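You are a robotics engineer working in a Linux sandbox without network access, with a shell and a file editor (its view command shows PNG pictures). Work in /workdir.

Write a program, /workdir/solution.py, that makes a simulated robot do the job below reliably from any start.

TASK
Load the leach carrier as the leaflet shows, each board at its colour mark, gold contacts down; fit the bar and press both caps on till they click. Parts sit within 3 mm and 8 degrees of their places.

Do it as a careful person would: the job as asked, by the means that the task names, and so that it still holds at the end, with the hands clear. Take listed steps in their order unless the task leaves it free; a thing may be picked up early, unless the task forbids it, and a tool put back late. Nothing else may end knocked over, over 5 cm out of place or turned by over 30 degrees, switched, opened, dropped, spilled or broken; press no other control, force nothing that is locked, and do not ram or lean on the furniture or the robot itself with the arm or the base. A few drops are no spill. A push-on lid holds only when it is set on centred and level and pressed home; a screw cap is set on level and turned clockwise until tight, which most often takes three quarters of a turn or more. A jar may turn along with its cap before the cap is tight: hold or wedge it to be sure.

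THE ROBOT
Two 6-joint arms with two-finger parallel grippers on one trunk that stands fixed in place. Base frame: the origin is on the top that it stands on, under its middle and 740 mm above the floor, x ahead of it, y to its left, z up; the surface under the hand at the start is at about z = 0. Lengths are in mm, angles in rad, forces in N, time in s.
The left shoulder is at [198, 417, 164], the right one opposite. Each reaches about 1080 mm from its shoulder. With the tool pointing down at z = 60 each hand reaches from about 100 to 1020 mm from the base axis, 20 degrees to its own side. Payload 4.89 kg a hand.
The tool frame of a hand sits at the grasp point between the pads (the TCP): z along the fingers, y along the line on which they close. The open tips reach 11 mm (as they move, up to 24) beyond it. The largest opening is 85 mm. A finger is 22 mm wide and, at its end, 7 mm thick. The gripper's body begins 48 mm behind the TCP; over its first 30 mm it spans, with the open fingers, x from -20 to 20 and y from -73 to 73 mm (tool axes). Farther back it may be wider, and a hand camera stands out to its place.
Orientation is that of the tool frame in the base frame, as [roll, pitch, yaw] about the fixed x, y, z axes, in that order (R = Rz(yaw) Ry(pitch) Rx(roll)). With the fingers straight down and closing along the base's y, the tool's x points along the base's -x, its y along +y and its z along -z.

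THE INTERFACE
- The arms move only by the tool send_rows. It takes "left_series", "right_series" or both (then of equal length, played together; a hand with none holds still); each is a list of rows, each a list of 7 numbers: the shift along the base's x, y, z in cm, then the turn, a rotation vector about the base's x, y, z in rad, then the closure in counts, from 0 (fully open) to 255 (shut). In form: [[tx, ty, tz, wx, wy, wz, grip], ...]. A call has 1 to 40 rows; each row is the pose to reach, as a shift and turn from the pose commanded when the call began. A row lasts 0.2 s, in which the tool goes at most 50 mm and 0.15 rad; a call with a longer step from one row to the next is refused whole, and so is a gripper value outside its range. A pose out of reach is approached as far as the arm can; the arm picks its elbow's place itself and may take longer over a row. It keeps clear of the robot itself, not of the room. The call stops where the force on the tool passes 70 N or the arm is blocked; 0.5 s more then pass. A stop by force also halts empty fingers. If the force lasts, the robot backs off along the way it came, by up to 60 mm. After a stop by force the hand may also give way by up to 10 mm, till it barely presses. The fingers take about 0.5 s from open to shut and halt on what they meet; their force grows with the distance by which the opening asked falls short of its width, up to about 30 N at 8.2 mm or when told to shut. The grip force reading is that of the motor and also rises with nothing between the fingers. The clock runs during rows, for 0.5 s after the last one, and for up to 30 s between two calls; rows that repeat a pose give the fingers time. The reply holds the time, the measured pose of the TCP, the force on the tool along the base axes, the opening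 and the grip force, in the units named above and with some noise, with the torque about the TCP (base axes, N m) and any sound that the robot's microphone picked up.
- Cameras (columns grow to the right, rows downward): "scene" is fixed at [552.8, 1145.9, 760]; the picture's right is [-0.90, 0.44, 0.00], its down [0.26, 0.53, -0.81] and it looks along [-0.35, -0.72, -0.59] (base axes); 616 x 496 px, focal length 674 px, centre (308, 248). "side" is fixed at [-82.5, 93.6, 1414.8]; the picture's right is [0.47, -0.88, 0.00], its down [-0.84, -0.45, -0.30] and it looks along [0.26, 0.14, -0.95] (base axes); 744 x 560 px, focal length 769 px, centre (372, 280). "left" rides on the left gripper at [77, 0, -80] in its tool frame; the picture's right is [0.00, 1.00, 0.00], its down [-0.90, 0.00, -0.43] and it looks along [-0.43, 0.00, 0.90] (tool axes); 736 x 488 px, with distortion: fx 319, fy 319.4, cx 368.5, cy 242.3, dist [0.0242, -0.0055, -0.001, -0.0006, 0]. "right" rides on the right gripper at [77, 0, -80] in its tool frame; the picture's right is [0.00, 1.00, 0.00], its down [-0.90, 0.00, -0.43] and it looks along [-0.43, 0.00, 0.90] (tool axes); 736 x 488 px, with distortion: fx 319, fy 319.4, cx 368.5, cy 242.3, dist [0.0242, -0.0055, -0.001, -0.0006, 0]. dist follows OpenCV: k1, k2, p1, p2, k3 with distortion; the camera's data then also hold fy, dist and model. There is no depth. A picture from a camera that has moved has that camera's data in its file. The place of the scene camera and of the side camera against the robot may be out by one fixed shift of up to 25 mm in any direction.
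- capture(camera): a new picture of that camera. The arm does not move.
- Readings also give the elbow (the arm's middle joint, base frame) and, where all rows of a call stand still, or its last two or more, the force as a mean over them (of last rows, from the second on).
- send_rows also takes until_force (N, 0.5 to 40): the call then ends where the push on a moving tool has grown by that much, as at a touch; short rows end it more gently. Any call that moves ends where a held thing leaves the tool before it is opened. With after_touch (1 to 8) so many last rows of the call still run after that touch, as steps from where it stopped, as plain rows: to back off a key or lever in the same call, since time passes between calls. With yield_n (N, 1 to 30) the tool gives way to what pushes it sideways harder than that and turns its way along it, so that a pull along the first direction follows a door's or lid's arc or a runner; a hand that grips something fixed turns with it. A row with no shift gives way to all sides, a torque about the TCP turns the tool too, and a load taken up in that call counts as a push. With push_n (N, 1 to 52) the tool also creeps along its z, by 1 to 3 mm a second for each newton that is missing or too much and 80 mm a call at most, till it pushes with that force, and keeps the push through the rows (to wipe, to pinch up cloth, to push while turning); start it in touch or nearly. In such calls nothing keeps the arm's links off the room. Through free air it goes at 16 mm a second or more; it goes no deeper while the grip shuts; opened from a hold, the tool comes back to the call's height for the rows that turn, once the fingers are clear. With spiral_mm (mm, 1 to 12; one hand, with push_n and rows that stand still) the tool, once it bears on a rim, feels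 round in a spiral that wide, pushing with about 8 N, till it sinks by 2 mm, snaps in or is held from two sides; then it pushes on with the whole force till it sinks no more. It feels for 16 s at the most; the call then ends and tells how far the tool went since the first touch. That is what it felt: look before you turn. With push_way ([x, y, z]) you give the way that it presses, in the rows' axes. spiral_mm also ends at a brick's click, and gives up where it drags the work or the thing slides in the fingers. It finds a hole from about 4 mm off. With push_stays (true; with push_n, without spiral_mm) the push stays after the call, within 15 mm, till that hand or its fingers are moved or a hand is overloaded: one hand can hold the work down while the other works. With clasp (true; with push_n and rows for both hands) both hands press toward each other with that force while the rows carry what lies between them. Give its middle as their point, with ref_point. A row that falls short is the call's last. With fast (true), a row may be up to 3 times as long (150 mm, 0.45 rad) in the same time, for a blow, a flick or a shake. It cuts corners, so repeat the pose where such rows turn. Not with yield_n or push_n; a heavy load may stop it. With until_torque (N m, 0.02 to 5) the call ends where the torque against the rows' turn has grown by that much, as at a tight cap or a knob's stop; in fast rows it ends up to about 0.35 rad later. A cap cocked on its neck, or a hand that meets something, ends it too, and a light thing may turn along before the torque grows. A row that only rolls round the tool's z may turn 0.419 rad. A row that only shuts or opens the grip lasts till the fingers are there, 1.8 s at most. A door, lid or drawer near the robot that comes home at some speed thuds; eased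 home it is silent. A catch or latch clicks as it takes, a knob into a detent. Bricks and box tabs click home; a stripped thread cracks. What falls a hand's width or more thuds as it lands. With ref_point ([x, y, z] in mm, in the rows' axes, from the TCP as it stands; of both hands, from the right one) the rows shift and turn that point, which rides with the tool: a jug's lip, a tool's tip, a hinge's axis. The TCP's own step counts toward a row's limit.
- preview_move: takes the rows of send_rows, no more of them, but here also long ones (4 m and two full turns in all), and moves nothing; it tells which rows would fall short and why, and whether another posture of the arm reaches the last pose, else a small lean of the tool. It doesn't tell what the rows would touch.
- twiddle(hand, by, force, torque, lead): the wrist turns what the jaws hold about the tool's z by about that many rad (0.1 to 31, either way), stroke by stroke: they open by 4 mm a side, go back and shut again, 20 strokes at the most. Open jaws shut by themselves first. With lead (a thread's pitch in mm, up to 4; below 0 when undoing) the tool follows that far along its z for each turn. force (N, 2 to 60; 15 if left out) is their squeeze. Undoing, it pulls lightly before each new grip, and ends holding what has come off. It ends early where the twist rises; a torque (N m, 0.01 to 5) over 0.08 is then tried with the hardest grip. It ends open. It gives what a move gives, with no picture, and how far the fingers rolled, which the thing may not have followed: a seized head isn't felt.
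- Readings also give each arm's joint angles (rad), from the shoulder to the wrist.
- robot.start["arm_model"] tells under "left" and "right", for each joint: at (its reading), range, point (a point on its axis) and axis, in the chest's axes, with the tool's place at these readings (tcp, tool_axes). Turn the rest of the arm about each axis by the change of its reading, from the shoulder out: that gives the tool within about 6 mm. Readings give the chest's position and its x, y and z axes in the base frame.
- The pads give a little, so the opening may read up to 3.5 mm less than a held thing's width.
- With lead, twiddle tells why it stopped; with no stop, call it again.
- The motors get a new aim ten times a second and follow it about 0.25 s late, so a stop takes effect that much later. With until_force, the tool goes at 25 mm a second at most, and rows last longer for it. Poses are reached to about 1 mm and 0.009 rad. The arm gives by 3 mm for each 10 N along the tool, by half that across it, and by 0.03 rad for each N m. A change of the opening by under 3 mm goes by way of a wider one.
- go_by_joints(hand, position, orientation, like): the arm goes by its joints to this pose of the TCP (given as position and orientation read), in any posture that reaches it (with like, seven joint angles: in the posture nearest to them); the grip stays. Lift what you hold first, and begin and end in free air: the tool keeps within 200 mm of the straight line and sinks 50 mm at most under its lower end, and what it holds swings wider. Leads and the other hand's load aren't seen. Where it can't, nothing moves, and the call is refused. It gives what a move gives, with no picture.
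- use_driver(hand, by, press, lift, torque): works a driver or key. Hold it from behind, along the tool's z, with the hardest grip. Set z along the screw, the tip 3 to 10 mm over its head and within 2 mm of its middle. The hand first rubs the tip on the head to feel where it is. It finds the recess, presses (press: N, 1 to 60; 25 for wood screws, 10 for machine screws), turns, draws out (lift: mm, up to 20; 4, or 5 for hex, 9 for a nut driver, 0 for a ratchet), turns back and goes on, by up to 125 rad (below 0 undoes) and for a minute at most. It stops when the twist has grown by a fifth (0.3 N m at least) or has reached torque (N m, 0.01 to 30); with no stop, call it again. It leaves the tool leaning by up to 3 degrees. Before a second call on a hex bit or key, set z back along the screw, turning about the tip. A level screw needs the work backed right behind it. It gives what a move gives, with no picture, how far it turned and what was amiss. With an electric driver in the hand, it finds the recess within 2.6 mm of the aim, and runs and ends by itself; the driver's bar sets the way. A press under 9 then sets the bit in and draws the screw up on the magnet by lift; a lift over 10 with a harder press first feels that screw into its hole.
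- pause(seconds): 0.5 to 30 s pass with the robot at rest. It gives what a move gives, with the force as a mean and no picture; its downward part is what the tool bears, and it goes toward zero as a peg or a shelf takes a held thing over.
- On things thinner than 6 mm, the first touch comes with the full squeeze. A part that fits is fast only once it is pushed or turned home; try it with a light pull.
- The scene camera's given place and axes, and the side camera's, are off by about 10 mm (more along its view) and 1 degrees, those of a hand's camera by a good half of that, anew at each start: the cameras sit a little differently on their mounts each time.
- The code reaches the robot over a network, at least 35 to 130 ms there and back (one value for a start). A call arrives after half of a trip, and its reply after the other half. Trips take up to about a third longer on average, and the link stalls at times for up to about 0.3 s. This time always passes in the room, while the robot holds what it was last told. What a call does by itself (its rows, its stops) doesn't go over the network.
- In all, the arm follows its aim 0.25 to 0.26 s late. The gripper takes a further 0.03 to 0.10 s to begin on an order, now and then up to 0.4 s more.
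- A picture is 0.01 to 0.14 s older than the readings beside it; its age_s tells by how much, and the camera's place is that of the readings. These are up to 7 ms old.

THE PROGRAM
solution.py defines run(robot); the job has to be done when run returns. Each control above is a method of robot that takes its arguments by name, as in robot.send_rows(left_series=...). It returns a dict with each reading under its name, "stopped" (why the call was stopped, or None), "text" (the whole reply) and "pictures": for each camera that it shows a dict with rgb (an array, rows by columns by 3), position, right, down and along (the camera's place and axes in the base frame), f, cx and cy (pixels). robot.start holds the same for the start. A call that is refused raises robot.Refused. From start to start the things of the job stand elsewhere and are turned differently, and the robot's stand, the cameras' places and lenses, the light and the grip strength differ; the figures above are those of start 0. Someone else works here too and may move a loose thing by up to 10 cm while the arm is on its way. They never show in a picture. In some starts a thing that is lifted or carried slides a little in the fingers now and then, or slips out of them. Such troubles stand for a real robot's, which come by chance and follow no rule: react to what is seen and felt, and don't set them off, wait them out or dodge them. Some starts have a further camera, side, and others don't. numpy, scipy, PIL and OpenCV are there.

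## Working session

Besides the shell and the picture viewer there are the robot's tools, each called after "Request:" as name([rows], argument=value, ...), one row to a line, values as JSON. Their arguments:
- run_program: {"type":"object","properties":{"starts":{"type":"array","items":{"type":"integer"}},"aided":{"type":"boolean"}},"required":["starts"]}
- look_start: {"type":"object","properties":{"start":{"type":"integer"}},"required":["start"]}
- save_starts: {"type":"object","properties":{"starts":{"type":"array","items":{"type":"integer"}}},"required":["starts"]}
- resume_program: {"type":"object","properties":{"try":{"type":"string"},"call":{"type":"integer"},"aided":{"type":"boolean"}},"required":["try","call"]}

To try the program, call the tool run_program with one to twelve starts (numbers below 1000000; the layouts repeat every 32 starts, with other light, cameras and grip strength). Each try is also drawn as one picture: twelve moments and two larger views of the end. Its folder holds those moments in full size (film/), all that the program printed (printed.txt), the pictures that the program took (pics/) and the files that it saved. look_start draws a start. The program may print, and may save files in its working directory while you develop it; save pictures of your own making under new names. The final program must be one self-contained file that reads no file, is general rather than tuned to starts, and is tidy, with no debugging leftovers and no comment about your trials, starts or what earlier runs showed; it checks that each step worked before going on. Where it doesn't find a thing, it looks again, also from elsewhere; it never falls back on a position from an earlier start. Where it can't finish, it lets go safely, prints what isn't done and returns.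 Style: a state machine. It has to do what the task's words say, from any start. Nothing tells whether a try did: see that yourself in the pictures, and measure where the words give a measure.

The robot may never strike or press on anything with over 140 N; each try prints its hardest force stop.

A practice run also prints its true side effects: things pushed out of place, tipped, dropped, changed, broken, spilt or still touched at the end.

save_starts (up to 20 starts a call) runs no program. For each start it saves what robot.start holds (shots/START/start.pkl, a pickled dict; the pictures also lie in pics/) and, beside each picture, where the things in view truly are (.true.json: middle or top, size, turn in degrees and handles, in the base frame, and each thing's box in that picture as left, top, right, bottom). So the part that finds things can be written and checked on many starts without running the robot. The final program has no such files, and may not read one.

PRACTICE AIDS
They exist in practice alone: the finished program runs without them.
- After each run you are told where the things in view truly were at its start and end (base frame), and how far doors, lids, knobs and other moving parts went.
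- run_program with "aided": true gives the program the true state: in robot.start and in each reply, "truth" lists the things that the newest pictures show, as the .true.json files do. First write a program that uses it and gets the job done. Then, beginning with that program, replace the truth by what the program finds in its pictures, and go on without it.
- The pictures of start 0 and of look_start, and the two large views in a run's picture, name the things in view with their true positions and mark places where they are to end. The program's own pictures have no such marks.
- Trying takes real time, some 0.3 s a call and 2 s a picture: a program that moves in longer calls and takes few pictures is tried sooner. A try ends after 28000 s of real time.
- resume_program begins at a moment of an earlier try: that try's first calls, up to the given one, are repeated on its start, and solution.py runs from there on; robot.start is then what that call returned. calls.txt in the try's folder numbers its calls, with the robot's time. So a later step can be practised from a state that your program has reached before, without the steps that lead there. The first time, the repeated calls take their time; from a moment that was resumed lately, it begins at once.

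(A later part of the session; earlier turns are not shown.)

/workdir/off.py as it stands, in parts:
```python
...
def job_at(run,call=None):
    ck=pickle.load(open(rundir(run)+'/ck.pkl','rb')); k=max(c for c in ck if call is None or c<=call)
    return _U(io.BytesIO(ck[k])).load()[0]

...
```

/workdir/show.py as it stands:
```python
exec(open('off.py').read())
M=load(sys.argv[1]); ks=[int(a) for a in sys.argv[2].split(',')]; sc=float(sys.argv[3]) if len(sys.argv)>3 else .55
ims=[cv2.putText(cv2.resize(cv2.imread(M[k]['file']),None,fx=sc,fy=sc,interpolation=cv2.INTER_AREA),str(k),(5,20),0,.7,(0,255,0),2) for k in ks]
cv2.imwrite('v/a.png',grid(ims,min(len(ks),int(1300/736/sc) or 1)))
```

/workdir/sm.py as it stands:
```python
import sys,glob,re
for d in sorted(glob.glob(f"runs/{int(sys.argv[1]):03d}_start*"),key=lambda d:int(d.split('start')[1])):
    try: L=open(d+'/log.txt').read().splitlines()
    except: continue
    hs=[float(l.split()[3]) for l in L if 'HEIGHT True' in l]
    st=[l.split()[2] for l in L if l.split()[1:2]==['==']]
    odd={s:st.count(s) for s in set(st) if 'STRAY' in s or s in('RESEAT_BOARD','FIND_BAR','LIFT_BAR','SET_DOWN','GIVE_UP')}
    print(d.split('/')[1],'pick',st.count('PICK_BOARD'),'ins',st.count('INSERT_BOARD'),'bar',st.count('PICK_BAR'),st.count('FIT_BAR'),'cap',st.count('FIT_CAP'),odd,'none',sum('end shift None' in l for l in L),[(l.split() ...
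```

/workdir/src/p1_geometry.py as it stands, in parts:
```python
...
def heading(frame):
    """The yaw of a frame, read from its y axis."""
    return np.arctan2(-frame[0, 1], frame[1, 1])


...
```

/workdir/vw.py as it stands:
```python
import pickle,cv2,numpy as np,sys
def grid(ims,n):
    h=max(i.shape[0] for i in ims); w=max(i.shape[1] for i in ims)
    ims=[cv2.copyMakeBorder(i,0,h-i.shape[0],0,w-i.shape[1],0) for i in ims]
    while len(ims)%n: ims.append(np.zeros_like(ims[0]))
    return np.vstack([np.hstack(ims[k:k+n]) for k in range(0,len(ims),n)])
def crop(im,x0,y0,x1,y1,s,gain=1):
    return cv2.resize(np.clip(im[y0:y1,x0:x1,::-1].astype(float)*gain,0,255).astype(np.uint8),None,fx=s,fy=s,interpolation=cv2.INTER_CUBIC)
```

Request:
run_program(starts=[58,74,73,67,63,51,109,96,97,98,100,101])

```text
start 58: the program ran to its end; ended at 828 s after 562 calls; force stops 0; side effects: none; picture: runs/042_start58/film.png
truly, at the start (base frame, mm): leach carrier middle [232.0, 187.0, 29.0], turned 146.0 degrees; green desktop board middle [348.0, 472.0, 23.0], turned 4.0 degrees; green desktop board middle [353.0, 385.0, 23.0], turned 4.0 degrees; green desktop board middle [246.0, -42.0, 23.0], turned 4.0 degrees; yellow divider middle [352.0, 406.0, 23.0], turned 4.0 degrees; blue laptop board middle [313.0, 448.0, 23.0], turned 4.0 degrees; blue laptop board middle [385.0, 453.0, 23.0], turned 4.0 degrees; blue laptop board middle [209.0, -22.0, 23.0], turned 4.0 degrees; blue laptop board middle [281.0, -18.0, 23.0], turned 4.0 degrees; blue laptop board middle [214.0, -110.0, 23.0], turned 4.0 degrees; blue laptop board middle [286.0, -105.0, 23.0], turned 4.0 degrees; yellow divider middle [248.0, -64.0, 23.0], turned 4.0 degrees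; red desktop board middle [347.0, 494.0, 23.0], turned 4.0 degrees; red desktop board middle [351.0, 428.0, 23.0], turned 4.0 degrees; red desktop board middle [249.0, -86.0, 23.0], turned 4.0 degrees; grey clamp bar middle [456.0, 202.0, 24.0], turned -93.0 degrees
truly, at the end (base frame, mm): leach carrier middle [232.0, 187.0, 29.0], turned 146.0 degrees; green desktop board middle [298.0, 142.0, 23.0], turned -124.0 degrees; green desktop board middle [281.0, 153.0, 23.0], turned -124.0 degrees; green desktop board middle [315.0, 131.0, 23.0], turned -124.0 degrees; yellow divider middle [264.0, 164.0, 23.0], turned -124.0 degrees; blue laptop board middle [234.0, 228.0, 23.0], turned -124.0 degrees; blue laptop board middle [196.0, 168.0, 23.0], turned -124.0 degrees; blue laptop board middle [252.0, 218.0, 23.0], turned -124.0 degrees; blue laptop board middle [212.0, 156.0, 23.0], turned -124.0 degrees; blue laptop board middle [269.0, 206.0, 23.0], turned -124.0 degrees; blue laptop board middle [228.0, 145.0, 23.0], turned -124.0 degrees; yellow divider middle [199.0, 208.0, 23.0], turned -124.0 degrees; red desktop board middle [182.0, 221.0, 23.0], turned -124.0 degrees; red desktop board middle [165.0, 232.0, 23.0], turned -124.0 degrees; red desktop board middle [149.0, 243.0, 23.0], turned -124.0 degrees; grey clamp bar middle [232.0, 186.0, 63.0], turned -34.0 degrees
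The carrier is loaded and closed.
calls 562 pics 77 real 710

start 74: the program ran to its end; ended at 782 s after 508 calls; force stops 0; side effects: none; picture: runs/042_start74/film.png
truly, at the start (base frame, mm): leach carrier middle [267.0, 119.0, 29.0], turned 133.0 degrees; green desktop board middle [314.0, 404.0, 23.0], turned -2.0 degrees; green desktop board middle [311.0, 316.0, 23.0], turned -2.0 degrees; green desktop board middle [338.0, -95.0, 23.0], turned -2.0 degrees; yellow divider middle [312.0, 338.0, 23.0], turned -2.0 degrees; blue laptop board middle [277.0, 383.0, 23.0], turned -2.0 degrees; blue laptop board middle [349.0, 381.0, 23.0], turned -2.0 degrees; blue laptop board middle [303.0, -71.0, 23.0], turned -2.0 degrees; blue laptop board middle [375.0, -74.0, 23.0], turned -2.0 degrees; blue laptop board middle [299.0, -159.0, 23.0], turned -2.0 degrees; blue laptop board middle [371.0, -162.0, 23.0], turned -2.0 degrees; yellow divider middle [337.0, -117.0, 23.0], turned -2.0 degrees; red desktop board middle [315.0, 426.0, 23.0], turned -2.0 degrees; red desktop board middle [312.0, 360.0, 23.0], turned -2.0 degrees; red desktop board middle [336.0, -139.0, 23.0], turned -2.0 degrees; grey clamp bar middle [477.0, 152.0, 24.0], turned -85.0 degrees
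truly, at the end (base frame, mm): leach carrier middle [267.0, 119.0, 29.0], turned 133.0 degrees; green desktop board middle [307.0, 75.0, 23.0], turned -137.0 degrees; green desktop board middle [321.0, 61.0, 23.0], turned -137.0 degrees; green desktop board middle [336.0, 46.0, 23.0], turned -137.0 degrees; yellow divider middle [239.0, 147.0, 23.0], turned 43.0 degrees; blue laptop board middle [307.0, 129.0, 23.0], turned -137.0 degrees; blue laptop board middle [255.0, 80.0, 23.0], turned -137.0 degrees; blue laptop board middle [241.0, 94.0, 23.0], turned -137.0 degrees; blue laptop board middle [294.0, 142.0, 23.0], turned -137.0 degrees; blue laptop board middle [228.0, 109.0, 23.0], turned -136.0 degrees; blue laptop board middle [280.0, 158.0, 23.0], turned -137.0 degrees; yellow divider middle [295.0, 90.0, 23.0], turned -137.0 degrees; red desktop board middle [226.0, 162.0, 23.0], turned -137.0 degrees; red desktop board middle [213.0, 176.0, 23.0], turned -137.0 degrees; red desktop board middle [199.0, 192.0, 23.0], turned -137.0 degrees; grey clamp bar middle [267.0, 118.0, 63.0], turned -47.0 degrees
PICK_BOARD: a part slipped out of the fingers
The carrier is loaded and closed.
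calls 508 pics 74 real 705

start 73: the program ran to its end; ended at 801 s after 536 calls; force stops 0; side effects: none; picture: runs/042_start73/film.png
truly, at the start (base frame, mm): leach carrier middle [276.0, 138.0, 29.0], turned 22.0 degrees; green desktop board middle [305.0, 445.0, 23.0], turned -2.0 degrees; green desktop board middle [302.0, 357.0, 23.0], turned -2.0 degrees; green desktop board middle [267.0, -45.0, 23.0], turned 1.0 degrees; yellow divider middle [303.0, 379.0, 23.0], turned -2.0 degrees; blue laptop board middle [268.0, 424.0, 23.0], turned -2.0 degrees; blue laptop board middle [340.0, 422.0, 23.0], turned -2.0 degrees; blue laptop board middle [230.0, -23.0, 23.0], turned 1.0 degrees; blue laptop board middle [302.0, -22.0, 23.0], turned 1.0 degrees; blue laptop board middle [232.0, -111.0, 23.0], turned 1.0 degrees; blue laptop board middle [304.0, -110.0, 23.0], turned 1.0 degrees; yellow divider middle [267.0, -67.0, 23.0], turned 1.0 degrees; red desktop board middle [306.0, 467.0, 23.0], turned -2.0 degrees; red desktop board middle [304.0, 401.0, 23.0], turned -2.0 degrees; red desktop board middle [267.0, -89.0, 23.0], turned 1.0 degrees; grey clamp bar middle [493.0, 100.0, 24.0], turned -95.0 degrees
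truly, at the end (base frame, mm): leach carrier middle [276.0, 138.0, 29.0], turned 22.0 degrees; green desktop board middle [201.0, 108.0, 23.0], turned 112.0 degrees; green desktop board middle [220.0, 115.0, 23.0], turned 112.0 degrees; green desktop board middle [183.0, 101.0, 23.0], turned 112.0 degrees; yellow divider middle [239.0, 123.0, 23.0], turned -68.0 degrees; blue laptop board middle [271.0, 97.0, 23.0], turned 112.0 degrees; blue laptop board middle [280.0, 179.0, 23.0], turned 112.0 degrees; blue laptop board middle [308.0, 112.0, 23.0], turned 112.0 degrees; blue laptop board middle [289.0, 105.0, 23.0], turned 112.0 degrees; blue laptop board middle [262.0, 172.0, 23.0], turned 112.0 degrees; blue laptop board middle [244.0, 164.0, 23.0], turned 112.0 degrees; yellow divider middle [312.0, 153.0, 23.0], turned 112.0 degrees; red desktop board middle [331.0, 160.0, 23.0], turned 112.0 degrees; red desktop board middle [349.0, 167.0, 23.0], turned 112.0 degrees; red desktop board middle [369.0, 175.0, 23.0], turned 112.0 degrees; grey clamp bar middle [277.0, 138.0, 63.0], turned 22.0 degrees
PICK_BOARD: a part slipped out of the fingers
The carrier is loaded and closed.
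calls 536 pics 76 real 680

start 67: the program ran to its end; ended at 781 s after 572 calls; force stops 0; side effects: none; picture: runs/042_start67/film.png
truly, at the start (base frame, mm): leach carrier middle [320.0, 120.0, 29.0], turned -80.0 degrees; green desktop board middle [301.0, 421.0, 23.0], turned 0.0 degrees; green desktop board middle [301.0, 333.0, 23.0], turned 0.0 degrees; green desktop board middle [334.0, -86.0, 23.0], turned 2.0 degrees; yellow divider middle [301.0, 355.0, 23.0], turned 0.0 degrees; blue laptop board middle [265.0, 399.0, 23.0], turned 0.0 degrees; blue laptop board middle [337.0, 399.0, 23.0], turned 0.0 degrees; blue laptop board middle [297.0, -65.0, 23.0], turned 2.0 degrees; blue laptop board middle [369.0, -63.0, 23.0], turned 2.0 degrees; blue laptop board middle [299.0, -153.0, 23.0], turned 2.0 degrees; blue laptop board middle [371.0, -151.0, 23.0], turned 2.0 degrees; yellow divider middle [334.0, -108.0, 23.0], turned 2.0 degrees; red desktop board middle [301.0, 443.0, 23.0], turned 0.0 degrees; red desktop board middle [301.0, 377.0, 23.0], turned 0.0 degrees; red desktop board middle [335.0, -130.0, 23.0], turned 2.0 degrees; grey clamp bar middle [496.0, 86.0, 24.0], turned -92.0 degrees
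truly, at the end (base frame, mm): leach carrier middle [319.0, 120.0, 29.0], turned -80.0 degrees; green desktop board middle [304.0, 199.0, 23.0], turned 10.0 degrees; green desktop board middle [308.0, 179.0, 23.0], turned 10.0 degrees; green desktop board middle [302.0, 219.0, 23.0], turned 10.0 degrees; yellow divider middle [326.0, 80.0, 23.0], turned -170.0 degrees; blue laptop board middle [280.0, 134.0, 23.0], turned 10.0 degrees; blue laptop board middle [351.0, 146.0, 23.0], turned 10.0 degrees; blue laptop board middle [356.0, 127.0, 23.0], turned 10.0 degrees; blue laptop board middle [358.0, 107.0, 23.0], turned 10.0 degrees; blue laptop board middle [285.0, 114.0, 23.0], turned 10.0 degrees; blue laptop board middle [287.0, 94.0, 23.0], turned 10.0 degrees; yellow divider middle [312.0, 160.0, 23.0], turned 10.0 degrees; red desktop board middle [331.0, 61.0, 23.0], turned 10.0 degrees; red desktop board middle [334.0, 43.0, 23.0], turned 10.0 degrees; red desktop board middle [338.0, 22.0, 23.0], turned 10.0 degrees; grey clamp bar middle [320.0, 119.0, 63.0], turned -80.0 degrees
PICK_BOARD: the fingers met something on their way to a part
The carrier is loaded and closed.
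calls 572 pics 76 real 689

start 63: the program ran to its end; ended at 754 s after 552 calls; force stops 0; side effects: none; picture: runs/042_start63/film.png
truly, at the start (base frame, mm): leach carrier middle [335.0, 121.0, 29.0], turned -90.0 degrees; green desktop board middle [249.0, 386.0, 23.0], turned -6.0 degrees; green desktop board middle [241.0, 298.0, 23.0], turned -6.0 degrees; green desktop board middle [321.0, -118.0, 23.0], turned -20.0 degrees; yellow divider middle [243.0, 320.0, 23.0], turned -6.0 degrees; blue laptop board middle [211.0, 367.0, 23.0], turned -6.0 degrees; blue laptop board middle [283.0, 360.0, 23.0], turned -6.0 degrees; blue laptop board middle [295.0, -85.0, 23.0], turned -20.0 degrees; blue laptop board middle [363.0, -109.0, 23.0], turned -20.0 degrees; blue laptop board middle [265.0, -168.0, 23.0], turned -20.0 degrees; blue laptop board middle [333.0, -192.0, 23.0], turned -20.0 degrees; yellow divider middle [314.0, -139.0, 23.0], turned -20.0 degrees; red desktop board middle [251.0, 408.0, 23.0], turned -6.0 degrees; red desktop board middle [245.0, 342.0, 23.0], turned -6.0 degrees; red desktop board middle [306.0, -159.0, 23.0], turned -20.0 degrees; grey clamp bar middle [465.0, 164.0, 24.0], turned 82.0 degrees
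truly, at the end (base frame, mm): leach carrier middle [335.0, 121.0, 29.0], turned -90.0 degrees; green desktop board middle [335.0, 202.0, 23.0], turned 0.0 degrees; green desktop board middle [335.0, 182.0, 23.0], turned 0.0 degrees; green desktop board middle [336.0, 221.0, 23.0], turned 0.0 degrees; yellow divider middle [336.0, 81.0, 23.0], turned -180.0 degrees; blue laptop board middle [300.0, 121.0, 23.0], turned 0.0 degrees; blue laptop board middle [299.0, 141.0, 23.0], turned 0.0 degrees; blue laptop board middle [370.0, 122.0, 23.0], turned 0.0 degrees; blue laptop board middle [370.0, 100.0, 23.0], turned 0.0 degrees; blue laptop board middle [298.0, 101.0, 23.0], turned 0.0 degrees; blue laptop board middle [370.0, 142.0, 23.0], turned 0.0 degrees; yellow divider middle [335.0, 161.0, 23.0], turned -180.0 degrees; red desktop board middle [334.0, 61.0, 23.0], turned 0.0 degrees; red desktop board middle [335.0, 41.0, 23.0], turned 0.0 degrees; red desktop board middle [336.0, 22.0, 23.0], turned 0.0 degrees; grey clamp bar middle [335.0, 121.0, 63.0], turned 90.0 degrees
PICK_BOARD: the fingers met something on their way to a part
The carrier is loaded and closed.
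calls 552 pics 73 real 644

start 51: the program ran to its end; ended at 974 s after 658 calls; force stops 0; side effects: none; picture: runs/042_start51/film.png
truly, at the start (base frame, mm): leach carrier middle [250.0, 133.0, 29.0], turned -152.0 degrees; green desktop board middle [338.0, 411.0, 23.0], turned 12.0 degrees; green desktop board middle [357.0, 326.0, 23.0], turned 12.0 degrees; green desktop board middle [338.0, -133.0, 23.0], turned -24.0 degrees; yellow divider middle [353.0, 347.0, 23.0], turned 12.0 degrees; blue laptop board middle [308.0, 382.0, 23.0], turned 12.0 degrees; blue laptop board middle [378.0, 398.0, 23.0], turned 12.0 degrees; blue laptop board middle [315.0, -98.0, 23.0], turned -24.0 degrees; blue laptop board middle [380.0, -128.0, 23.0], turned -24.0 degrees; blue laptop board middle [279.0, -179.0, 23.0], turned -24.0 degrees; blue laptop board middle [344.0, -208.0, 23.0], turned -24.0 degrees; yellow divider middle [329.0, -153.0, 23.0], turned -24.0 degrees; red desktop board middle [334.0, 433.0, 23.0], turned 12.0 degrees; red desktop board middle [348.0, 368.0, 23.0], turned 12.0 degrees; red desktop board middle [321.0, -173.0, 23.0], turned -24.0 degrees; grey clamp bar middle [478.0, 45.0, 24.0], turned -93.0 degrees
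truly, at the end (base frame, mm): leach carrier middle [250.0, 134.0, 29.0], turned -152.0 degrees; green desktop board middle [303.0, 163.0, 23.0], turned -62.0 degrees; green desktop board middle [321.0, 171.0, 23.0], turned -62.0 degrees; green desktop board middle [339.0, 180.0, 23.0], turned -62.0 degrees; yellow divider middle [214.0, 115.0, 23.0], turned -62.0 degrees; blue laptop board middle [267.0, 103.0, 23.0], turned -62.0 degrees; blue laptop board middle [250.0, 92.0, 23.0], turned -62.0 degrees; blue laptop board middle [285.0, 111.0, 23.0], turned -62.0 degrees; blue laptop board middle [216.0, 156.0, 23.0], turned -62.0 degrees; blue laptop board middle [250.0, 176.0, 23.0], turned -62.0 degrees; blue laptop board middle [233.0, 167.0, 23.0], turned -62.0 degrees; yellow divider middle [286.0, 153.0, 23.0], turned 118.0 degrees; red desktop board middle [180.0, 97.0, 23.0], turned -62.0 degrees; red desktop board middle [197.0, 107.0, 23.0], turned -62.0 degrees; red desktop board middle [162.0, 87.0, 23.0], turned -62.0 degrees; grey clamp bar middle [250.0, 135.0, 63.0], turned 28.0 degrees
CALIBRATE: the right camera could not be calibrated
The carrier is loaded and closed.
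calls 658 pics 89 real 818

start 109: the program ran to its end; ended at 718 s after 537 calls; force stops 0; side effects: none; picture: runs/042_start109/film.png
truly, at the start (base frame, mm): leach carrier middle [227.0, 79.0, 29.0], turned -166.0 degrees; green desktop board middle [326.0, 387.0, 23.0], turned -26.0 degrees; green desktop board middle [288.0, 309.0, 23.0], turned -26.0 degrees; green desktop board middle [321.0, -116.0, 23.0], turned 1.0 degrees; yellow divider middle [297.0, 328.0, 23.0], turned -26.0 degrees; blue laptop board middle [284.0, 384.0, 23.0], turned -26.0 degrees; blue laptop board middle [349.0, 352.0, 23.0], turned -26.0 degrees; blue laptop board middle [284.0, -95.0, 23.0], turned 1.0 degrees; blue laptop board middle [356.0, -94.0, 23.0], turned 1.0 degrees; blue laptop board middle [286.0, -183.0, 23.0], turned 1.0 degrees; blue laptop board middle [358.0, -182.0, 23.0], turned 1.0 degrees; yellow divider middle [321.0, -138.0, 23.0], turned 1.0 degrees; red desktop board middle [336.0, 407.0, 23.0], turned -26.0 degrees; red desktop board middle [307.0, 348.0, 23.0], turned -26.0 degrees; red desktop board middle [322.0, -160.0, 23.0], turned 1.0 degrees; grey clamp bar middle [453.0, 105.0, 24.0], turned -93.0 degrees
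truly, at the end (base frame, mm): leach carrier middle [227.0, 80.0, 29.0], turned -166.0 degrees; green desktop board middle [284.0, 94.0, 23.0], turned -76.0 degrees; green desktop board middle [303.0, 100.0, 23.0], turned -76.0 degrees; green desktop board middle [324.0, 104.0, 23.0], turned -76.0 degrees; yellow divider middle [188.0, 70.0, 23.0], turned 104.0 degrees; blue laptop board middle [238.0, 119.0, 23.0], turned -76.0 degrees; blue laptop board middle [215.0, 40.0, 23.0], turned -76.0 degrees; blue laptop board middle [255.0, 50.0, 23.0], turned -76.0 degrees; blue laptop board middle [236.0, 46.0, 23.0], turned -76.0 degrees; blue laptop board middle [218.0, 114.0, 23.0], turned -76.0 degrees; blue laptop board middle [199.0, 110.0, 23.0], turned -76.0 degrees; yellow divider middle [266.0, 90.0, 23.0], turned -76.0 degrees; red desktop board middle [149.0, 61.0, 23.0], turned -76.0 degrees; red desktop board middle [169.0, 66.0, 23.0], turned -76.0 degrees; red desktop board middle [130.0, 55.0, 23.0], turned -76.0 degrees; grey clamp bar middle [228.0, 80.0, 63.0], turned 14.0 degrees
The carrier is loaded and closed.
calls 537 pics 74 real 626

start 96: the program ran to its end; ended at 868 s after 594 calls; force stops 0; side effects: none; picture: runs/042_start96/film.png
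truly, at the start (base frame, mm): leach carrier middle [199.0, 185.0, 29.0], turned -162.0 degrees; green desktop board middle [285.0, 467.0, 23.0], turned 1.0 degrees; green desktop board middle [286.0, 379.0, 23.0], turned 1.0 degrees; green desktop board middle [311.0, 7.0, 23.0], turned 1.0 degrees; yellow divider middle [285.0, 401.0, 23.0], turned 1.0 degrees; blue laptop board middle [249.0, 445.0, 23.0], turned 1.0 degrees; blue laptop board middle [321.0, 446.0, 23.0], turned 1.0 degrees; blue laptop board middle [275.0, 28.0, 23.0], turned 1.0 degrees; blue laptop board middle [347.0, 30.0, 23.0], turned 1.0 degrees; blue laptop board middle [277.0, -60.0, 23.0], turned 1.0 degrees; blue laptop board middle [349.0, -58.0, 23.0], turned 1.0 degrees; yellow divider middle [312.0, -15.0, 23.0], turned 1.0 degrees; red desktop board middle [285.0, 489.0, 23.0], turned 1.0 degrees; red desktop board middle [285.0, 423.0, 23.0], turned 1.0 degrees; red desktop board middle [312.0, -37.0, 23.0], turned 1.0 degrees; grey clamp bar middle [398.0, 241.0, 24.0], turned -88.0 degrees
truly, at the end (base frame, mm): leach carrier middle [199.0, 185.0, 29.0], turned -162.0 degrees; green desktop board middle [295.0, 216.0, 23.0], turned -72.0 degrees; green desktop board middle [256.0, 204.0, 23.0], turned -72.0 degrees; green desktop board middle [275.0, 209.0, 23.0], turned -72.0 degrees; yellow divider middle [238.0, 197.0, 23.0], turned 108.0 degrees; blue laptop board middle [207.0, 225.0, 23.0], turned -72.0 degrees; blue laptop board middle [192.0, 144.0, 23.0], turned -72.0 degrees; blue laptop board middle [229.0, 157.0, 23.0], turned -72.0 degrees; blue laptop board middle [210.0, 151.0, 23.0], turned -72.0 degrees; blue laptop board middle [169.0, 213.0, 23.0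], turned -72.0 degrees; blue laptop board middle [187.0, 220.0, 23.0], turned -72.0 degrees; yellow divider middle [161.0, 172.0, 23.0], turned -72.0 degrees; red desktop board middle [123.0, 159.0, 23.0], turned -72.0 degrees; red desktop board middle [142.0, 166.0, 23.0], turned -72.0 degrees; red desktop board middle [104.0, 154.0, 23.0], turned -72.0 degrees; grey clamp bar middle [199.0, 184.0, 63.0], turned 18.0 degrees
PICK_BOARD: a part slipped out of the fingers
The carrier is loaded and closed.
calls 594 pics 78 real 716

start 97: the program ran to its end; ended at 757 s after 534 calls; force stops 0; side effects: none; picture: runs/042_start97/film.png
truly, at the start (base frame, mm): leach carrier middle [328.0, 133.0, 29.0], turned -89.0 degrees; green desktop board middle [331.0, 401.0, 23.0], turned 1.0 degrees; green desktop board middle [333.0, 313.0, 23.0], turned 1.0 degrees; green desktop board middle [283.0, -88.0, 23.0], turned -11.0 degrees; yellow divider middle [332.0, 335.0, 23.0], turned 1.0 degrees; blue laptop board middle [295.0, 378.0, 23.0], turned 1.0 degrees; blue laptop board middle [367.0, 380.0, 23.0], turned 1.0 degrees; blue laptop board middle [252.0, -60.0, 23.0], turned -11.0 degrees; blue laptop board middle [323.0, -73.0, 23.0], turned -11.0 degrees; blue laptop board middle [236.0, -147.0, 23.0], turned -11.0 degrees; blue laptop board middle [306.0, -160.0, 23.0], turned -11.0 degrees; yellow divider middle [279.0, -110.0, 23.0], turned -11.0 degrees; red desktop board middle [330.0, 423.0, 23.0], turned 1.0 degrees; red desktop board middle [332.0, 357.0, 23.0], turned 1.0 degrees; red desktop board middle [275.0, -132.0, 23.0], turned -11.0 degrees; grey clamp bar middle [460.0, 123.0, 24.0], turned -84.0 degrees
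truly, at the end (base frame, mm): leach carrier middle [328.0, 133.0, 29.0], turned -89.0 degrees; green desktop board middle [326.0, 213.0, 23.0], turned 1.0 degrees; green desktop board middle [328.0, 193.0, 23.0], turned 1.0 degrees; green desktop board middle [327.0, 233.0, 23.0], turned 0.0 degrees; yellow divider middle [328.0, 173.0, 23.0], turned 1.0 degrees; blue laptop board middle [364.0, 133.0, 23.0], turned 1.0 degrees; blue laptop board middle [363.0, 153.0, 23.0], turned 1.0 degrees; blue laptop board middle [365.0, 114.0, 23.0], turned 1.0 degrees; blue laptop board middle [291.0, 154.0, 23.0], turned 1.0 degrees; blue laptop board middle [291.0, 113.0, 23.0], turned 0.0 degrees; blue laptop board middle [292.0, 134.0, 23.0], turned 1.0 degrees; yellow divider middle [328.0, 93.0, 23.0], turned 1.0 degrees; red desktop board middle [328.0, 74.0, 23.0], turned 1.0 degrees; red desktop board middle [329.0, 53.0, 23.0], turned 1.0 degrees; red desktop board middle [329.0, 33.0, 23.0], turned 1.0 degrees; grey clamp bar middle [328.0, 133.0, 63.0], turned -89.0 degrees
PICK_BOARD: the fingers met something on their way to a part
The carrier is loaded and closed.
calls 534 pics 71 real 653

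start 98: the program ran to its end; ended at 760 s after 577 calls; force stops 0; side effects: none; picture: runs/042_start98/film.png
truly, at the start (base frame, mm): leach carrier middle [317.0, 129.0, 29.0], turned -90.0 degrees; green desktop board middle [315.0, 415.0, 23.0], turned 3.0 degrees; green desktop board middle [319.0, 327.0, 23.0], turned 3.0 degrees; green desktop board middle [420.0, -94.0, 23.0], turned 14.0 degrees; yellow divider middle [318.0, 349.0, 23.0], turned 3.0 degrees; blue laptop board middle [280.0, 391.0, 23.0], turned 3.0 degrees; blue laptop board middle [352.0, 395.0, 23.0], turned 3.0 degrees; blue laptop board middle [380.0, -81.0, 23.0], turned 14.0 degrees; blue laptop board middle [450.0, -64.0, 23.0], turned 14.0 degrees; blue laptop board middle [401.0, -166.0, 23.0], turned 14.0 degrees; blue laptop board middle [471.0, -149.0, 23.0], turned 14.0 degrees; yellow divider middle [426.0, -115.0, 23.0], turned 14.0 degrees; red desktop board middle [313.0, 437.0, 23.0], turned 3.0 degrees; red desktop board middle [317.0, 371.0, 23.0], turned 3.0 degrees; red desktop board middle [431.0, -136.0, 23.0], turned 14.0 degrees; grey clamp bar middle [469.0, 143.0, 24.0], turned -77.0 degrees
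truly, at the end (base frame, mm): leach carrier middle [317.0, 129.0, 29.0], turned -90.0 degrees; green desktop board middle [317.0, 210.0, 23.0], turned 0.0 degrees; green desktop board middle [316.0, 190.0, 23.0], turned 0.0 degrees; green desktop board middle [317.0, 229.0, 23.0], turned 0.0 degrees; yellow divider middle [318.0, 171.0, 23.0], turned 0.0 degrees; blue laptop board middle [280.0, 151.0, 23.0], turned 0.0 degrees; blue laptop board middle [354.0, 149.0, 23.0], turned 0.0 degrees; blue laptop board middle [281.0, 110.0, 23.0], turned 0.0 degrees; blue laptop board middle [353.0, 110.0, 23.0], turned 0.0 degrees; blue laptop board middle [281.0, 129.0, 23.0], turned 0.0 degrees; blue laptop board middle [353.0, 130.0, 23.0], turned 0.0 degrees; yellow divider middle [316.0, 89.0, 23.0], turned 0.0 degrees; red desktop board middle [317.0, 69.0, 23.0], turned 0.0 degrees; red desktop board middle [317.0, 49.0, 23.0], turned 0.0 degrees; red desktop board middle [316.0, 29.0, 23.0], turned 0.0 degrees; grey clamp bar middle [316.0, 130.0, 63.0], turned -90.0 degrees
PICK_BOARD: the fingers met something on their way to a part
The carrier is loaded and closed.
calls 577 pics 79 real 698

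start 100: the program ran to its end; ended at 851 s after 598 calls; force stops 0; side effects: none; picture: runs/042_start100/film.png
truly, at the start (base frame, mm): leach carrier middle [340.0, 139.0, 29.0], turned 88.0 degrees; green desktop board middle [385.0, 424.0, 23.0], turned -5.0 degrees; green desktop board middle [377.0, 337.0, 23.0], turned -5.0 degrees; green desktop board middle [344.0, -96.0, 23.0], turned 2.0 degrees; yellow divider middle [379.0, 359.0, 23.0], turned -5.0 degrees; blue laptop board middle [347.0, 405.0, 23.0], turned -5.0 degrees; blue laptop board middle [419.0, 399.0, 23.0], turned -5.0 degrees; blue laptop board middle [308.0, -75.0, 23.0], turned 2.0 degrees; blue laptop board middle [380.0, -73.0, 23.0], turned 2.0 degrees; blue laptop board middle [310.0, -163.0, 23.0], turned 2.0 degrees; blue laptop board middle [382.0, -161.0, 23.0], turned 2.0 degrees; yellow divider middle [345.0, -118.0, 23.0], turned 2.0 degrees; red desktop board middle [386.0, 446.0, 23.0], turned -5.0 degrees; red desktop board middle [381.0, 381.0, 23.0], turned -5.0 degrees; red desktop board middle [345.0, -140.0, 23.0], turned 2.0 degrees; grey clamp bar middle [471.0, 136.0, 24.0], turned -93.0 degrees
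truly, at the end (base frame, mm): leach carrier middle [339.0, 139.0, 29.0], turned 88.0 degrees; green desktop board middle [336.0, 58.0, 23.0], turned 178.0 degrees; green desktop board middle [336.0, 79.0, 23.0], turned 178.0 degrees; green desktop board middle [335.0, 39.0, 23.0], turned 178.0 degrees; yellow divider middle [340.0, 179.0, 23.0], turned -2.0 degrees; blue laptop board middle [377.0, 157.0, 23.0], turned 178.0 degrees; blue laptop board middle [302.0, 119.0, 23.0], turned 178.0 degrees; blue laptop board middle [304.0, 160.0, 23.0], turned 178.0 degrees; blue laptop board middle [375.0, 137.0, 23.0], turned 178.0 degrees; blue laptop board middle [303.0, 140.0, 23.0], turned 178.0 degrees; blue laptop board middle [374.0, 118.0, 23.0], turned 178.0 degrees; yellow divider middle [337.0, 98.0, 23.0], turned 178.0 degrees; red desktop board middle [343.0, 219.0, 23.0], turned 178.0 degrees; red desktop board middle [341.0, 199.0, 23.0], turned 178.0 degrees; red desktop board middle [343.0, 239.0, 23.0], turned 178.0 degrees; grey clamp bar middle [339.0, 139.0, 63.0], turned -92.0 degrees
PICK_BOARD: the fingers met something on their way to a part
PICK_BOARD: the fingers met something on their way to a part
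PICK_CAP: the fingers missed a part
The carrier is loaded and closed.
calls 598 pics 77 real 740

start 101: the program ran to its end; ended at 1305 s after 761 calls; force stops 0; side effects: none; picture: runs/042_start101/film.png
truly, at the start (base frame, mm): leach carrier middle [193.0, 133.0, 29.0], turned -176.0 degrees; green desktop board middle [389.0, 363.0, 23.0], turned -25.0 degrees; green desktop board middle [352.0, 284.0, 23.0], turned -25.0 degrees; green desktop board middle [355.0, -33.0, 23.0], turned -5.0 degrees; yellow divider middle [361.0, 304.0, 23.0], turned -25.0 degrees; blue laptop board middle [347.0, 359.0, 23.0], turned -25.0 degrees; blue laptop board middle [412.0, 328.0, 23.0], turned -25.0 degrees; blue laptop board middle [321.0, -8.0, 23.0], turned -5.0 degrees; blue laptop board middle [393.0, -14.0, 23.0], turned -5.0 degrees; blue laptop board middle [314.0, -96.0, 23.0], turned -5.0 degrees; blue laptop board middle [386.0, -102.0, 23.0], turned -5.0 degrees; yellow divider middle [353.0, -55.0, 23.0], turned -5.0 degrees; red desktop board middle [398.0, 383.0, 23.0], turned -25.0 degrees; red desktop board middle [370.0, 323.0, 23.0], turned -25.0 degrees; red desktop board middle [352.0, -77.0, 23.0], turned -5.0 degrees; grey clamp bar middle [492.0, 59.0, 24.0], turned 82.0 degrees
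truly, at the end (base frame, mm): leach carrier middle [193.0, 132.0, 29.0], turned -176.0 degrees; green desktop board middle [253.0, 137.0, 23.0], turned -86.0 degrees; green desktop board middle [271.0, 139.0, 23.0], turned -86.0 degrees; green desktop board middle [293.0, 140.0, 23.0], turned -86.0 degrees; yellow divider middle [234.0, 134.0, 23.0], turned 94.0 degrees; blue laptop board middle [176.0, 95.0, 23.0], turned -86.0 degrees; blue laptop board middle [196.0, 96.0, 23.0], turned -86.0 degrees; blue laptop board middle [170.0, 167.0, 23.0], turned -86.0 degrees; blue laptop board middle [215.0, 98.0, 23.0], turned -86.0 degrees; blue laptop board middle [316.0, -80.0, 23.0], turned 0.0 degrees; blue laptop board middle [389.0, -80.0, 23.0], turned 0.0 degrees; yellow divider middle [153.0, 129.0, 23.0], turned 94.0 degrees; red desktop board middle [399.0, 385.0, 23.0], turned -25.0 degrees; red desktop board middle [371.0, 325.0, 23.0], turned -25.0 degrees; red desktop board middle [353.0, -58.0, 23.0], turned 0.0 degrees; grey clamp bar middle [492.0, 59.0, 24.0], turned 82.0 degrees
PICK_BOARD: the fingers met something on their way to a part
PICK_BOARD: a part slipped out of the fingers
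FIND_STRAY: a blue board is nowhere to be seen
FIND_STRAY: a blue board is nowhere to be seen
FIND_STRAY: a blue board is nowhere to be seen
FIND_STRAY: a blue board is nowhere to be seen
Not done: 2 blue board(s), 3 red board(s), the bar, 2 cap(s)
calls 761 pics 158 real 1034
```

```bash
cd /workdir; python3 sm.py 42 | cut -c1-260; grep -nE "TROUBLE|stray|PLAN|== FIND|lines|mismatch" runs/042_start101/log.txt | cut -c1-140 | tail -32
```

```text
042_start51 pick 15 ins 15 bar 1 1 cap 2 {'RESEAT_BOARD': 6, 'PINCH_STRAY': 1, 'FIND_STRAY': 1} none 0 [('62.9', "CALIBRATE Trouble('the right camera could not be calibrated'")]
042_start58 pick 15 ins 14 bar 1 1 cap 2 {'RESEAT_BOARD': 2} none 1 []
042_start63 pick 15 ins 14 bar 1 1 cap 2 {'RESEAT_BOARD': 2} none 0 [('481.3', "PICK_BOARD Trouble('the fingers met something on their way t")]
042_start67 pick 15 ins 14 bar 1 1 cap 2 {'RESEAT_BOARD': 2} none 4 [('205.8', "PICK_BOARD Trouble('the fingers met something on their way t")]
042_start73 pick 15 ins 14 bar 1 1 cap 2 {'RESEAT_BOARD': 1, 'FIND_STRAY': 1} none 4 [('298.4', "PICK_BOARD Dropped('a part slipped out of the fingers')")]
042_start74 pick 15 ins 14 bar 1 1 cap 2 {'FIND_STRAY': 1} none 0 [('137.8', "PICK_BOARD Dropped('a part slipped out of the fingers')")]
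042_start96 pick 15 ins 14 bar 1 1 cap 2 {'RESEAT_BOARD': 4, 'FIND_STRAY': 1} none 0 [('311.6', "PICK_BOARD Dropped('a part slipped out of the fingers')")]
042_start97 pick 15 ins 14 bar 1 1 cap 2 {'RESEAT_BOARD': 1} none 0 [('406.5', "PICK_BOARD Trouble('the fingers met something on their way t")]
042_start98 pick 16 ins 14 bar 1 1 cap 2 {'RESEAT_BOARD': 1} none 0 [('388.5', "PICK_BOARD Trouble('the fingers met something on their way t")]
042_start100 pick 17 ins 14 bar 1 1 cap 2 {} none 0 [('289.2', "PICK_BOARD Trouble('the fingers met something on their way t"), ('341.6', "PICK_BOARD Trouble('the fingers met something on their way t"), ('750.0', "PICK_CAP Trouble('the fingers missed a part')"
042_start101 pick 11 ins 9 bar 0 0 cap 0 {'DRAG_STRAY': 8, 'RESEAT_BOARD': 2, 'FIND_STRAY': 13} none 0 [('357.1', "PICK_BOARD Trouble('the fingers met something on their way t"), ('477.5', "PICK_BOARD Dropped('a part slipped out of the fingers')"), ('873.8', "
042_start109 pick 15 ins 14 bar 1 1 cap 2 {'RESEAT_BOARD': 1} none 0 []
570:  681.6 stray [386.7 -87.3  24.6] [-0.3 -0.3 -0. ] 0.43 0.67
577:  696.8 == FIND_STRAY after call 438
586:  715.9 stray [379.8 -86.6  24.8] [ 6.5 -0.   0.3] 0.41 0.76
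593:  733.3 == FIND_STRAY after call 455
601:  747.0 stray [316.4 -77.8  23.4] [-1.4  0.3  0.1] 0.11 0.4
615:  779.4 stray [390.7 -76.5  22.7] [ 2.8  0.1 -1.5] 0.09 0.35
631:  818.5 stray [316.5 -78.4  22.3] [ 2.1  0.  -0.4] 0.08 0.17
640:  841.7 stray [316.9 -76.5  23.6] [10.7 -0.  -0.3] 0.12 0.59
649:  865.0 stray [391.3 -80.2  27.8] [1.  0.1 1.1] 0.17 0.77
655:  873.8 TROUBLE FIND_STRAY Trouble('a blue board is nowhere to be seen')
657:  873.8 == FIND_STRAY after call 531
665:  890.3 stray [316.6 -78.   22.3] [-4. -0. -0.] 0.1 0.33
679:  922.5 stray [390.5 -76.5  24.6] [ 3.9 -0.2 -1.6] 0.11 0.38
695:  961.8 stray [316.5 -77.7  23.6] [ 2.5 -0.1 -0.1] 0.08 0.2
704:  985.5 stray [317.5 -72.1  17.2] [40.3 -0.1 -0.1] 0.11 0.3
713: 1008.6 stray [391.4 -80.6  27.8] [1.1 0.1 0.3] 0.18 0.78
719: 1017.5 TROUBLE FIND_STRAY Trouble('a blue board is nowhere to be seen')
721: 1017.5 == FIND_STRAY after call 607
729: 1033.6 stray [316.8 -78.   22.2] [-4.7  0.  -0. ] 0.1 0.34
743: 1065.5 stray [390.5 -75.9  20.4] [-2.1  0.1 -2.7] 0.09 0.32
759: 1104.3 stray [316.1 -80.7  18.9] [ 0.2 -0.  -0.1] 0.09 0.18
768: 1127.2 stray [316.7 -72.2  17.2] [39.8  0.   0.1] 0.13 0.29
777: 1150.9 stray [391.3 -80.4  28.1] [0.9 0.1 1. ] 0.17 0.8
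783: 1159.5 TROUBLE FIND_STRAY Trouble('a blue board is nowhere to be seen')
785: 1159.5 == FIND_STRAY after call 683
793: 1175.5 stray [316.8 -78.   22.2] [-4.8 -0.   0.1] 0.1 0.34
807: 1207.2 stray [390.9 -73.9  12.2] [24.8 -0.2 -0.5] 0.05 0.19
823: 1245.7 stray [316.5 -78.3  24.5] [2.3 0.  0.5] 0.08 0.3
832: 1269.0 stray [315.9 -72.3  17.3] [39.6  0.1  0. ] 0.11 0.3
841: 1292.4 stray [391.4 -80.3  27.8] [0.9 0.2 1.3] 0.18 0.77
847: 1301.0 TROUBLE FIND_STRAY Trouble('a blue board is nowhere to be seen')
849: 1301.0 == FIND_STRAY after call 759
```

```bash
cd /workdir; awk '$1>=462 && $1<=745' runs/042_start101/log.txt | grep -E "TROUBLE|stray|PLAN|== |DRAG|PIC|top e" | cut -c1-120 | head -64
```

```text
  465.5 == CHOOSE_BOARD after call 315
  465.5 PLAN left blue [ 384. -101.] -> 0.0 -35.9 cost 0.2 grasp [0. 0. 8.] -0.0
  465.5 == PICK_BOARD after call 317
  469.4 #320 PIC 45 left ['pick_board', 'run']
  469.4 top edge 0.875 [-3.6 -3.2]
  469.4 top end -18.0
  477.5 TROUBLE PICK_BOARD Dropped('a part slipped out of the fingers')
  477.5 == CHOOSE_BOARD after call 324
  477.5 == FIND_STRAY after call 324
  479.5 #327 PIC 46 left ['views', 'views_around']
  484.0 #330 PIC 47 left ['views', 'views_around']
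  491.2 #334 PIC 48 left ['views', 'views_around']
  491.2 stray [386.5 -96.   26.8] [ 0.5 -0.1 -6. ] 0.8 0.97
  491.2 == DRAG_STRAY after call 334
  497.8 DRAG [ 3. 25.  0.]
  506.7 == FIND_STRAY after call 340
  508.6 #343 PIC 49 left ['views', 'views_around']
  513.2 #346 PIC 50 left ['views', 'views_around']
  520.4 #350 PIC 51 left ['views', 'views_around']
  520.4 stray [388.2 -87.1  24.3] [-4.1 -0.  -3. ] 0.32 0.57
  520.4 == DRAG_STRAY after call 350
  527.9 DRAG [ -1. -25.   0.]
  536.7 == FIND_STRAY after call 356
  538.7 #359 PIC 52 left ['views', 'views_around']
  543.2 #362 PIC 53 left ['views', 'views_around']
  550.4 #366 PIC 54 left ['views', 'views_around']
  550.4 stray [379.2 -85.6  25. ] [6.3 0.  0.4] 0.36 0.71
  550.4 == DRAG_STRAY after call 366
  556.9 DRAG [-40.  -0.   0.]
  566.8 == FIND_STRAY after call 372
  574.2 #376 PIC 55 left ['views', 'views_around']
  578.8 #379 PIC 56 left ['views', 'views_around']
  586.1 #383 PIC 57 left ['views', 'views_around']
  586.1 stray [388.7 -87.5  24.6] [-0.7 -0.1  0. ] 0.37 0.66
  586.1 == DRAG_STRAY after call 383
  593.0 DRAG [-40.  -0.  -0.]
  602.9 == FIND_STRAY after call 389
  610.3 #393 PIC 58 left ['views', 'views_around']
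  614.8 #396 PIC 59 left ['views', 'views_around']
  622.0 #400 PIC 60 left ['views', 'views_around']
  622.0 stray [387.  -87.3  25.5] [ 0.1  0.  -2.8] 0.41 0.7
  622.0 == DRAG_STRAY after call 400
  628.5 DRAG [40. -2. -0.]
  638.3 == FIND_STRAY after call 406
  640.3 #409 PIC 61 left ['views', 'views_around']
  644.9 #412 PIC 62 left ['views', 'views_around']
  652.0 #416 PIC 63 left ['views', 'views_around']
  652.0 stray [388.6 -87.6  25.7] [-0.4  0.   0.4] 0.43 0.73
  652.0 == DRAG_STRAY after call 416
  658.1 DRAG [40.  0. -0.]
  667.9 == FIND_STRAY after call 422
  669.9 #425 PIC 64 left ['views', 'views_around']
  674.4 #428 PIC 65 left ['views', 'views_around']
  681.6 #432 PIC 66 left ['views', 'views_around']
  681.6 stray [386.7 -87.3  24.6] [-0.3 -0.3 -0. ] 0.43 0.67
  681.6 == DRAG_STRAY after call 432
  688.0 DRAG [ -0. -25.   0.]
  696.8 == FIND_STRAY after call 438
  704.2 #442 PIC 67 left ['views', 'views_around']
  708.7 #445 PIC 68 left ['views', 'views_around']
  715.9 #449 PIC 69 left ['views', 'views_around']
  715.9 stray [379.8 -86.6  24.8] [ 6.5 -0.   0.3] 0.41 0.76
  715.9 == DRAG_STRAY after call 449
  724.6 DRAG [-0. 25.  0.]
```

```bash
cd /workdir; python3 show.py 42:101 45,46,47,48,49,51 0.85; awk '$1>=465 && $1<=510' runs/042_start101/log.txt | grep -E " mv " | cut -c1-150; python3 - <<'E'
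exec(open('off.py').read())
j=job_at('42:101',324)
for r in j.racks: print(r.centre,np.degrees(heading(r.frame)),[(b.colour[0],b.x,b.y,b.filled) for b in r.berths if b.filled])
E
```

```text
  465.5 #315  mv l 5 [171.6, 167.4, 114.4] F [-0.5, 0.3, 0.8] [0.02, 0.01, 0.02] gap 0.1 31.4   
  469.4 #319  mv l 14 [382.1, -99.8, 103.7] F [-0.5, -0.4, -0.4] [0.0, 0.01, -0.03] gap 29.9 0.1   
  471.1 #321  mv l 4 [384.6, -97.8, 69.0] F [0.9, 1.0, -0.7] [-0.02, 0.01, 0.0] gap 6.0 0.1   
  474.1 #322  mv l 12 [385.8, -98.5, 46.1] F [0.5, 0.7, -0.1] [0.03, 0.02, -0.01] gap 6.0 0.1 {'until_force': 6.0}  
  475.5 #323  mv l 3 [385.7, -98.7, 46.1] F [0.1, -1.0, 0.6] [-0.04, 0.0, -0.01] gap 1.9 33.1   
  477.5 #324  mv l 5 [386.7, -99.1, 114.4] F [-0.8, 0.4, 0.2] [0.01, -0.01, 0.0] gap 0.0 31.0  stopped in row 5 (left hand): the held thing left the t
  479.5 #326  mv l 6 [408.2, -100.2, 146.6] F [0.8, 0.6, -0.4] [0.0, 0.02, 0.01] gap 85.0 0.0   
  484.0 #329  mv l 18 [386.9, -78.7, 149.9] F [-0.5, 0.1, -0.2] [0.0, -0.01, -0.01] gap 85.0 0.0   
  489.4 #332  mv l 22 [383.6, -114.6, 149.2] F [0.2, -0.6, -0.3] [-0.03, 0.03, -0.02] gap 85.0 0.0   
  491.2 #333  mv l 6 [384.6, -120.1, 150.2] F [0.6, -0.1, -0.5] [0.01, 0.0, -0.02] gap 85.0 0.0   
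  497.8 #337  mv l 16 [386.1, -95.6, 108.8] F [-0.6, -1.0, -0.6] [-0.01, 0.01, 0.04] gap 0.0 27.5   
  502.0 #338  mv l 24 [385.6, -95.7, 61.7] F [-0.7, 0.0, 1.7] [-0.03, 0.01, -0.02] gap 0.0 27.7 {'until_force': 3.0} stopped in row 18 (left hand): th
  505.0 #339  mv l 12 [388.3, -71.1, 56.7] F [-0.3, -3.5, 1.9] [-0.05, 0.04, 0.08] gap 0.0 28.0 {'push_n': 4.0}  
  506.7 #340  mv l 5 [388.7, -71.6, 114.4] F [0.4, 0.1, 0.1] [0.0, 0.02, 0.02] gap 0.0 28.2   
  508.6 #342  mv l 6 [411.3, -71.8, 146.3] F [-0.3, 0.0, 0.3] [0.0, 0.02, 0.01] gap 85.2 0.0   
[352.268 -54.065   0.   ] 85.0 [('b', -44.0, 35.9, True), ('r', -22.0, 0.0, True)]
[373.755 335.215   0.   ] 65.0 [('r', -11.0, 0.0, True), ('r', 55.0, 0.0, True)]
```

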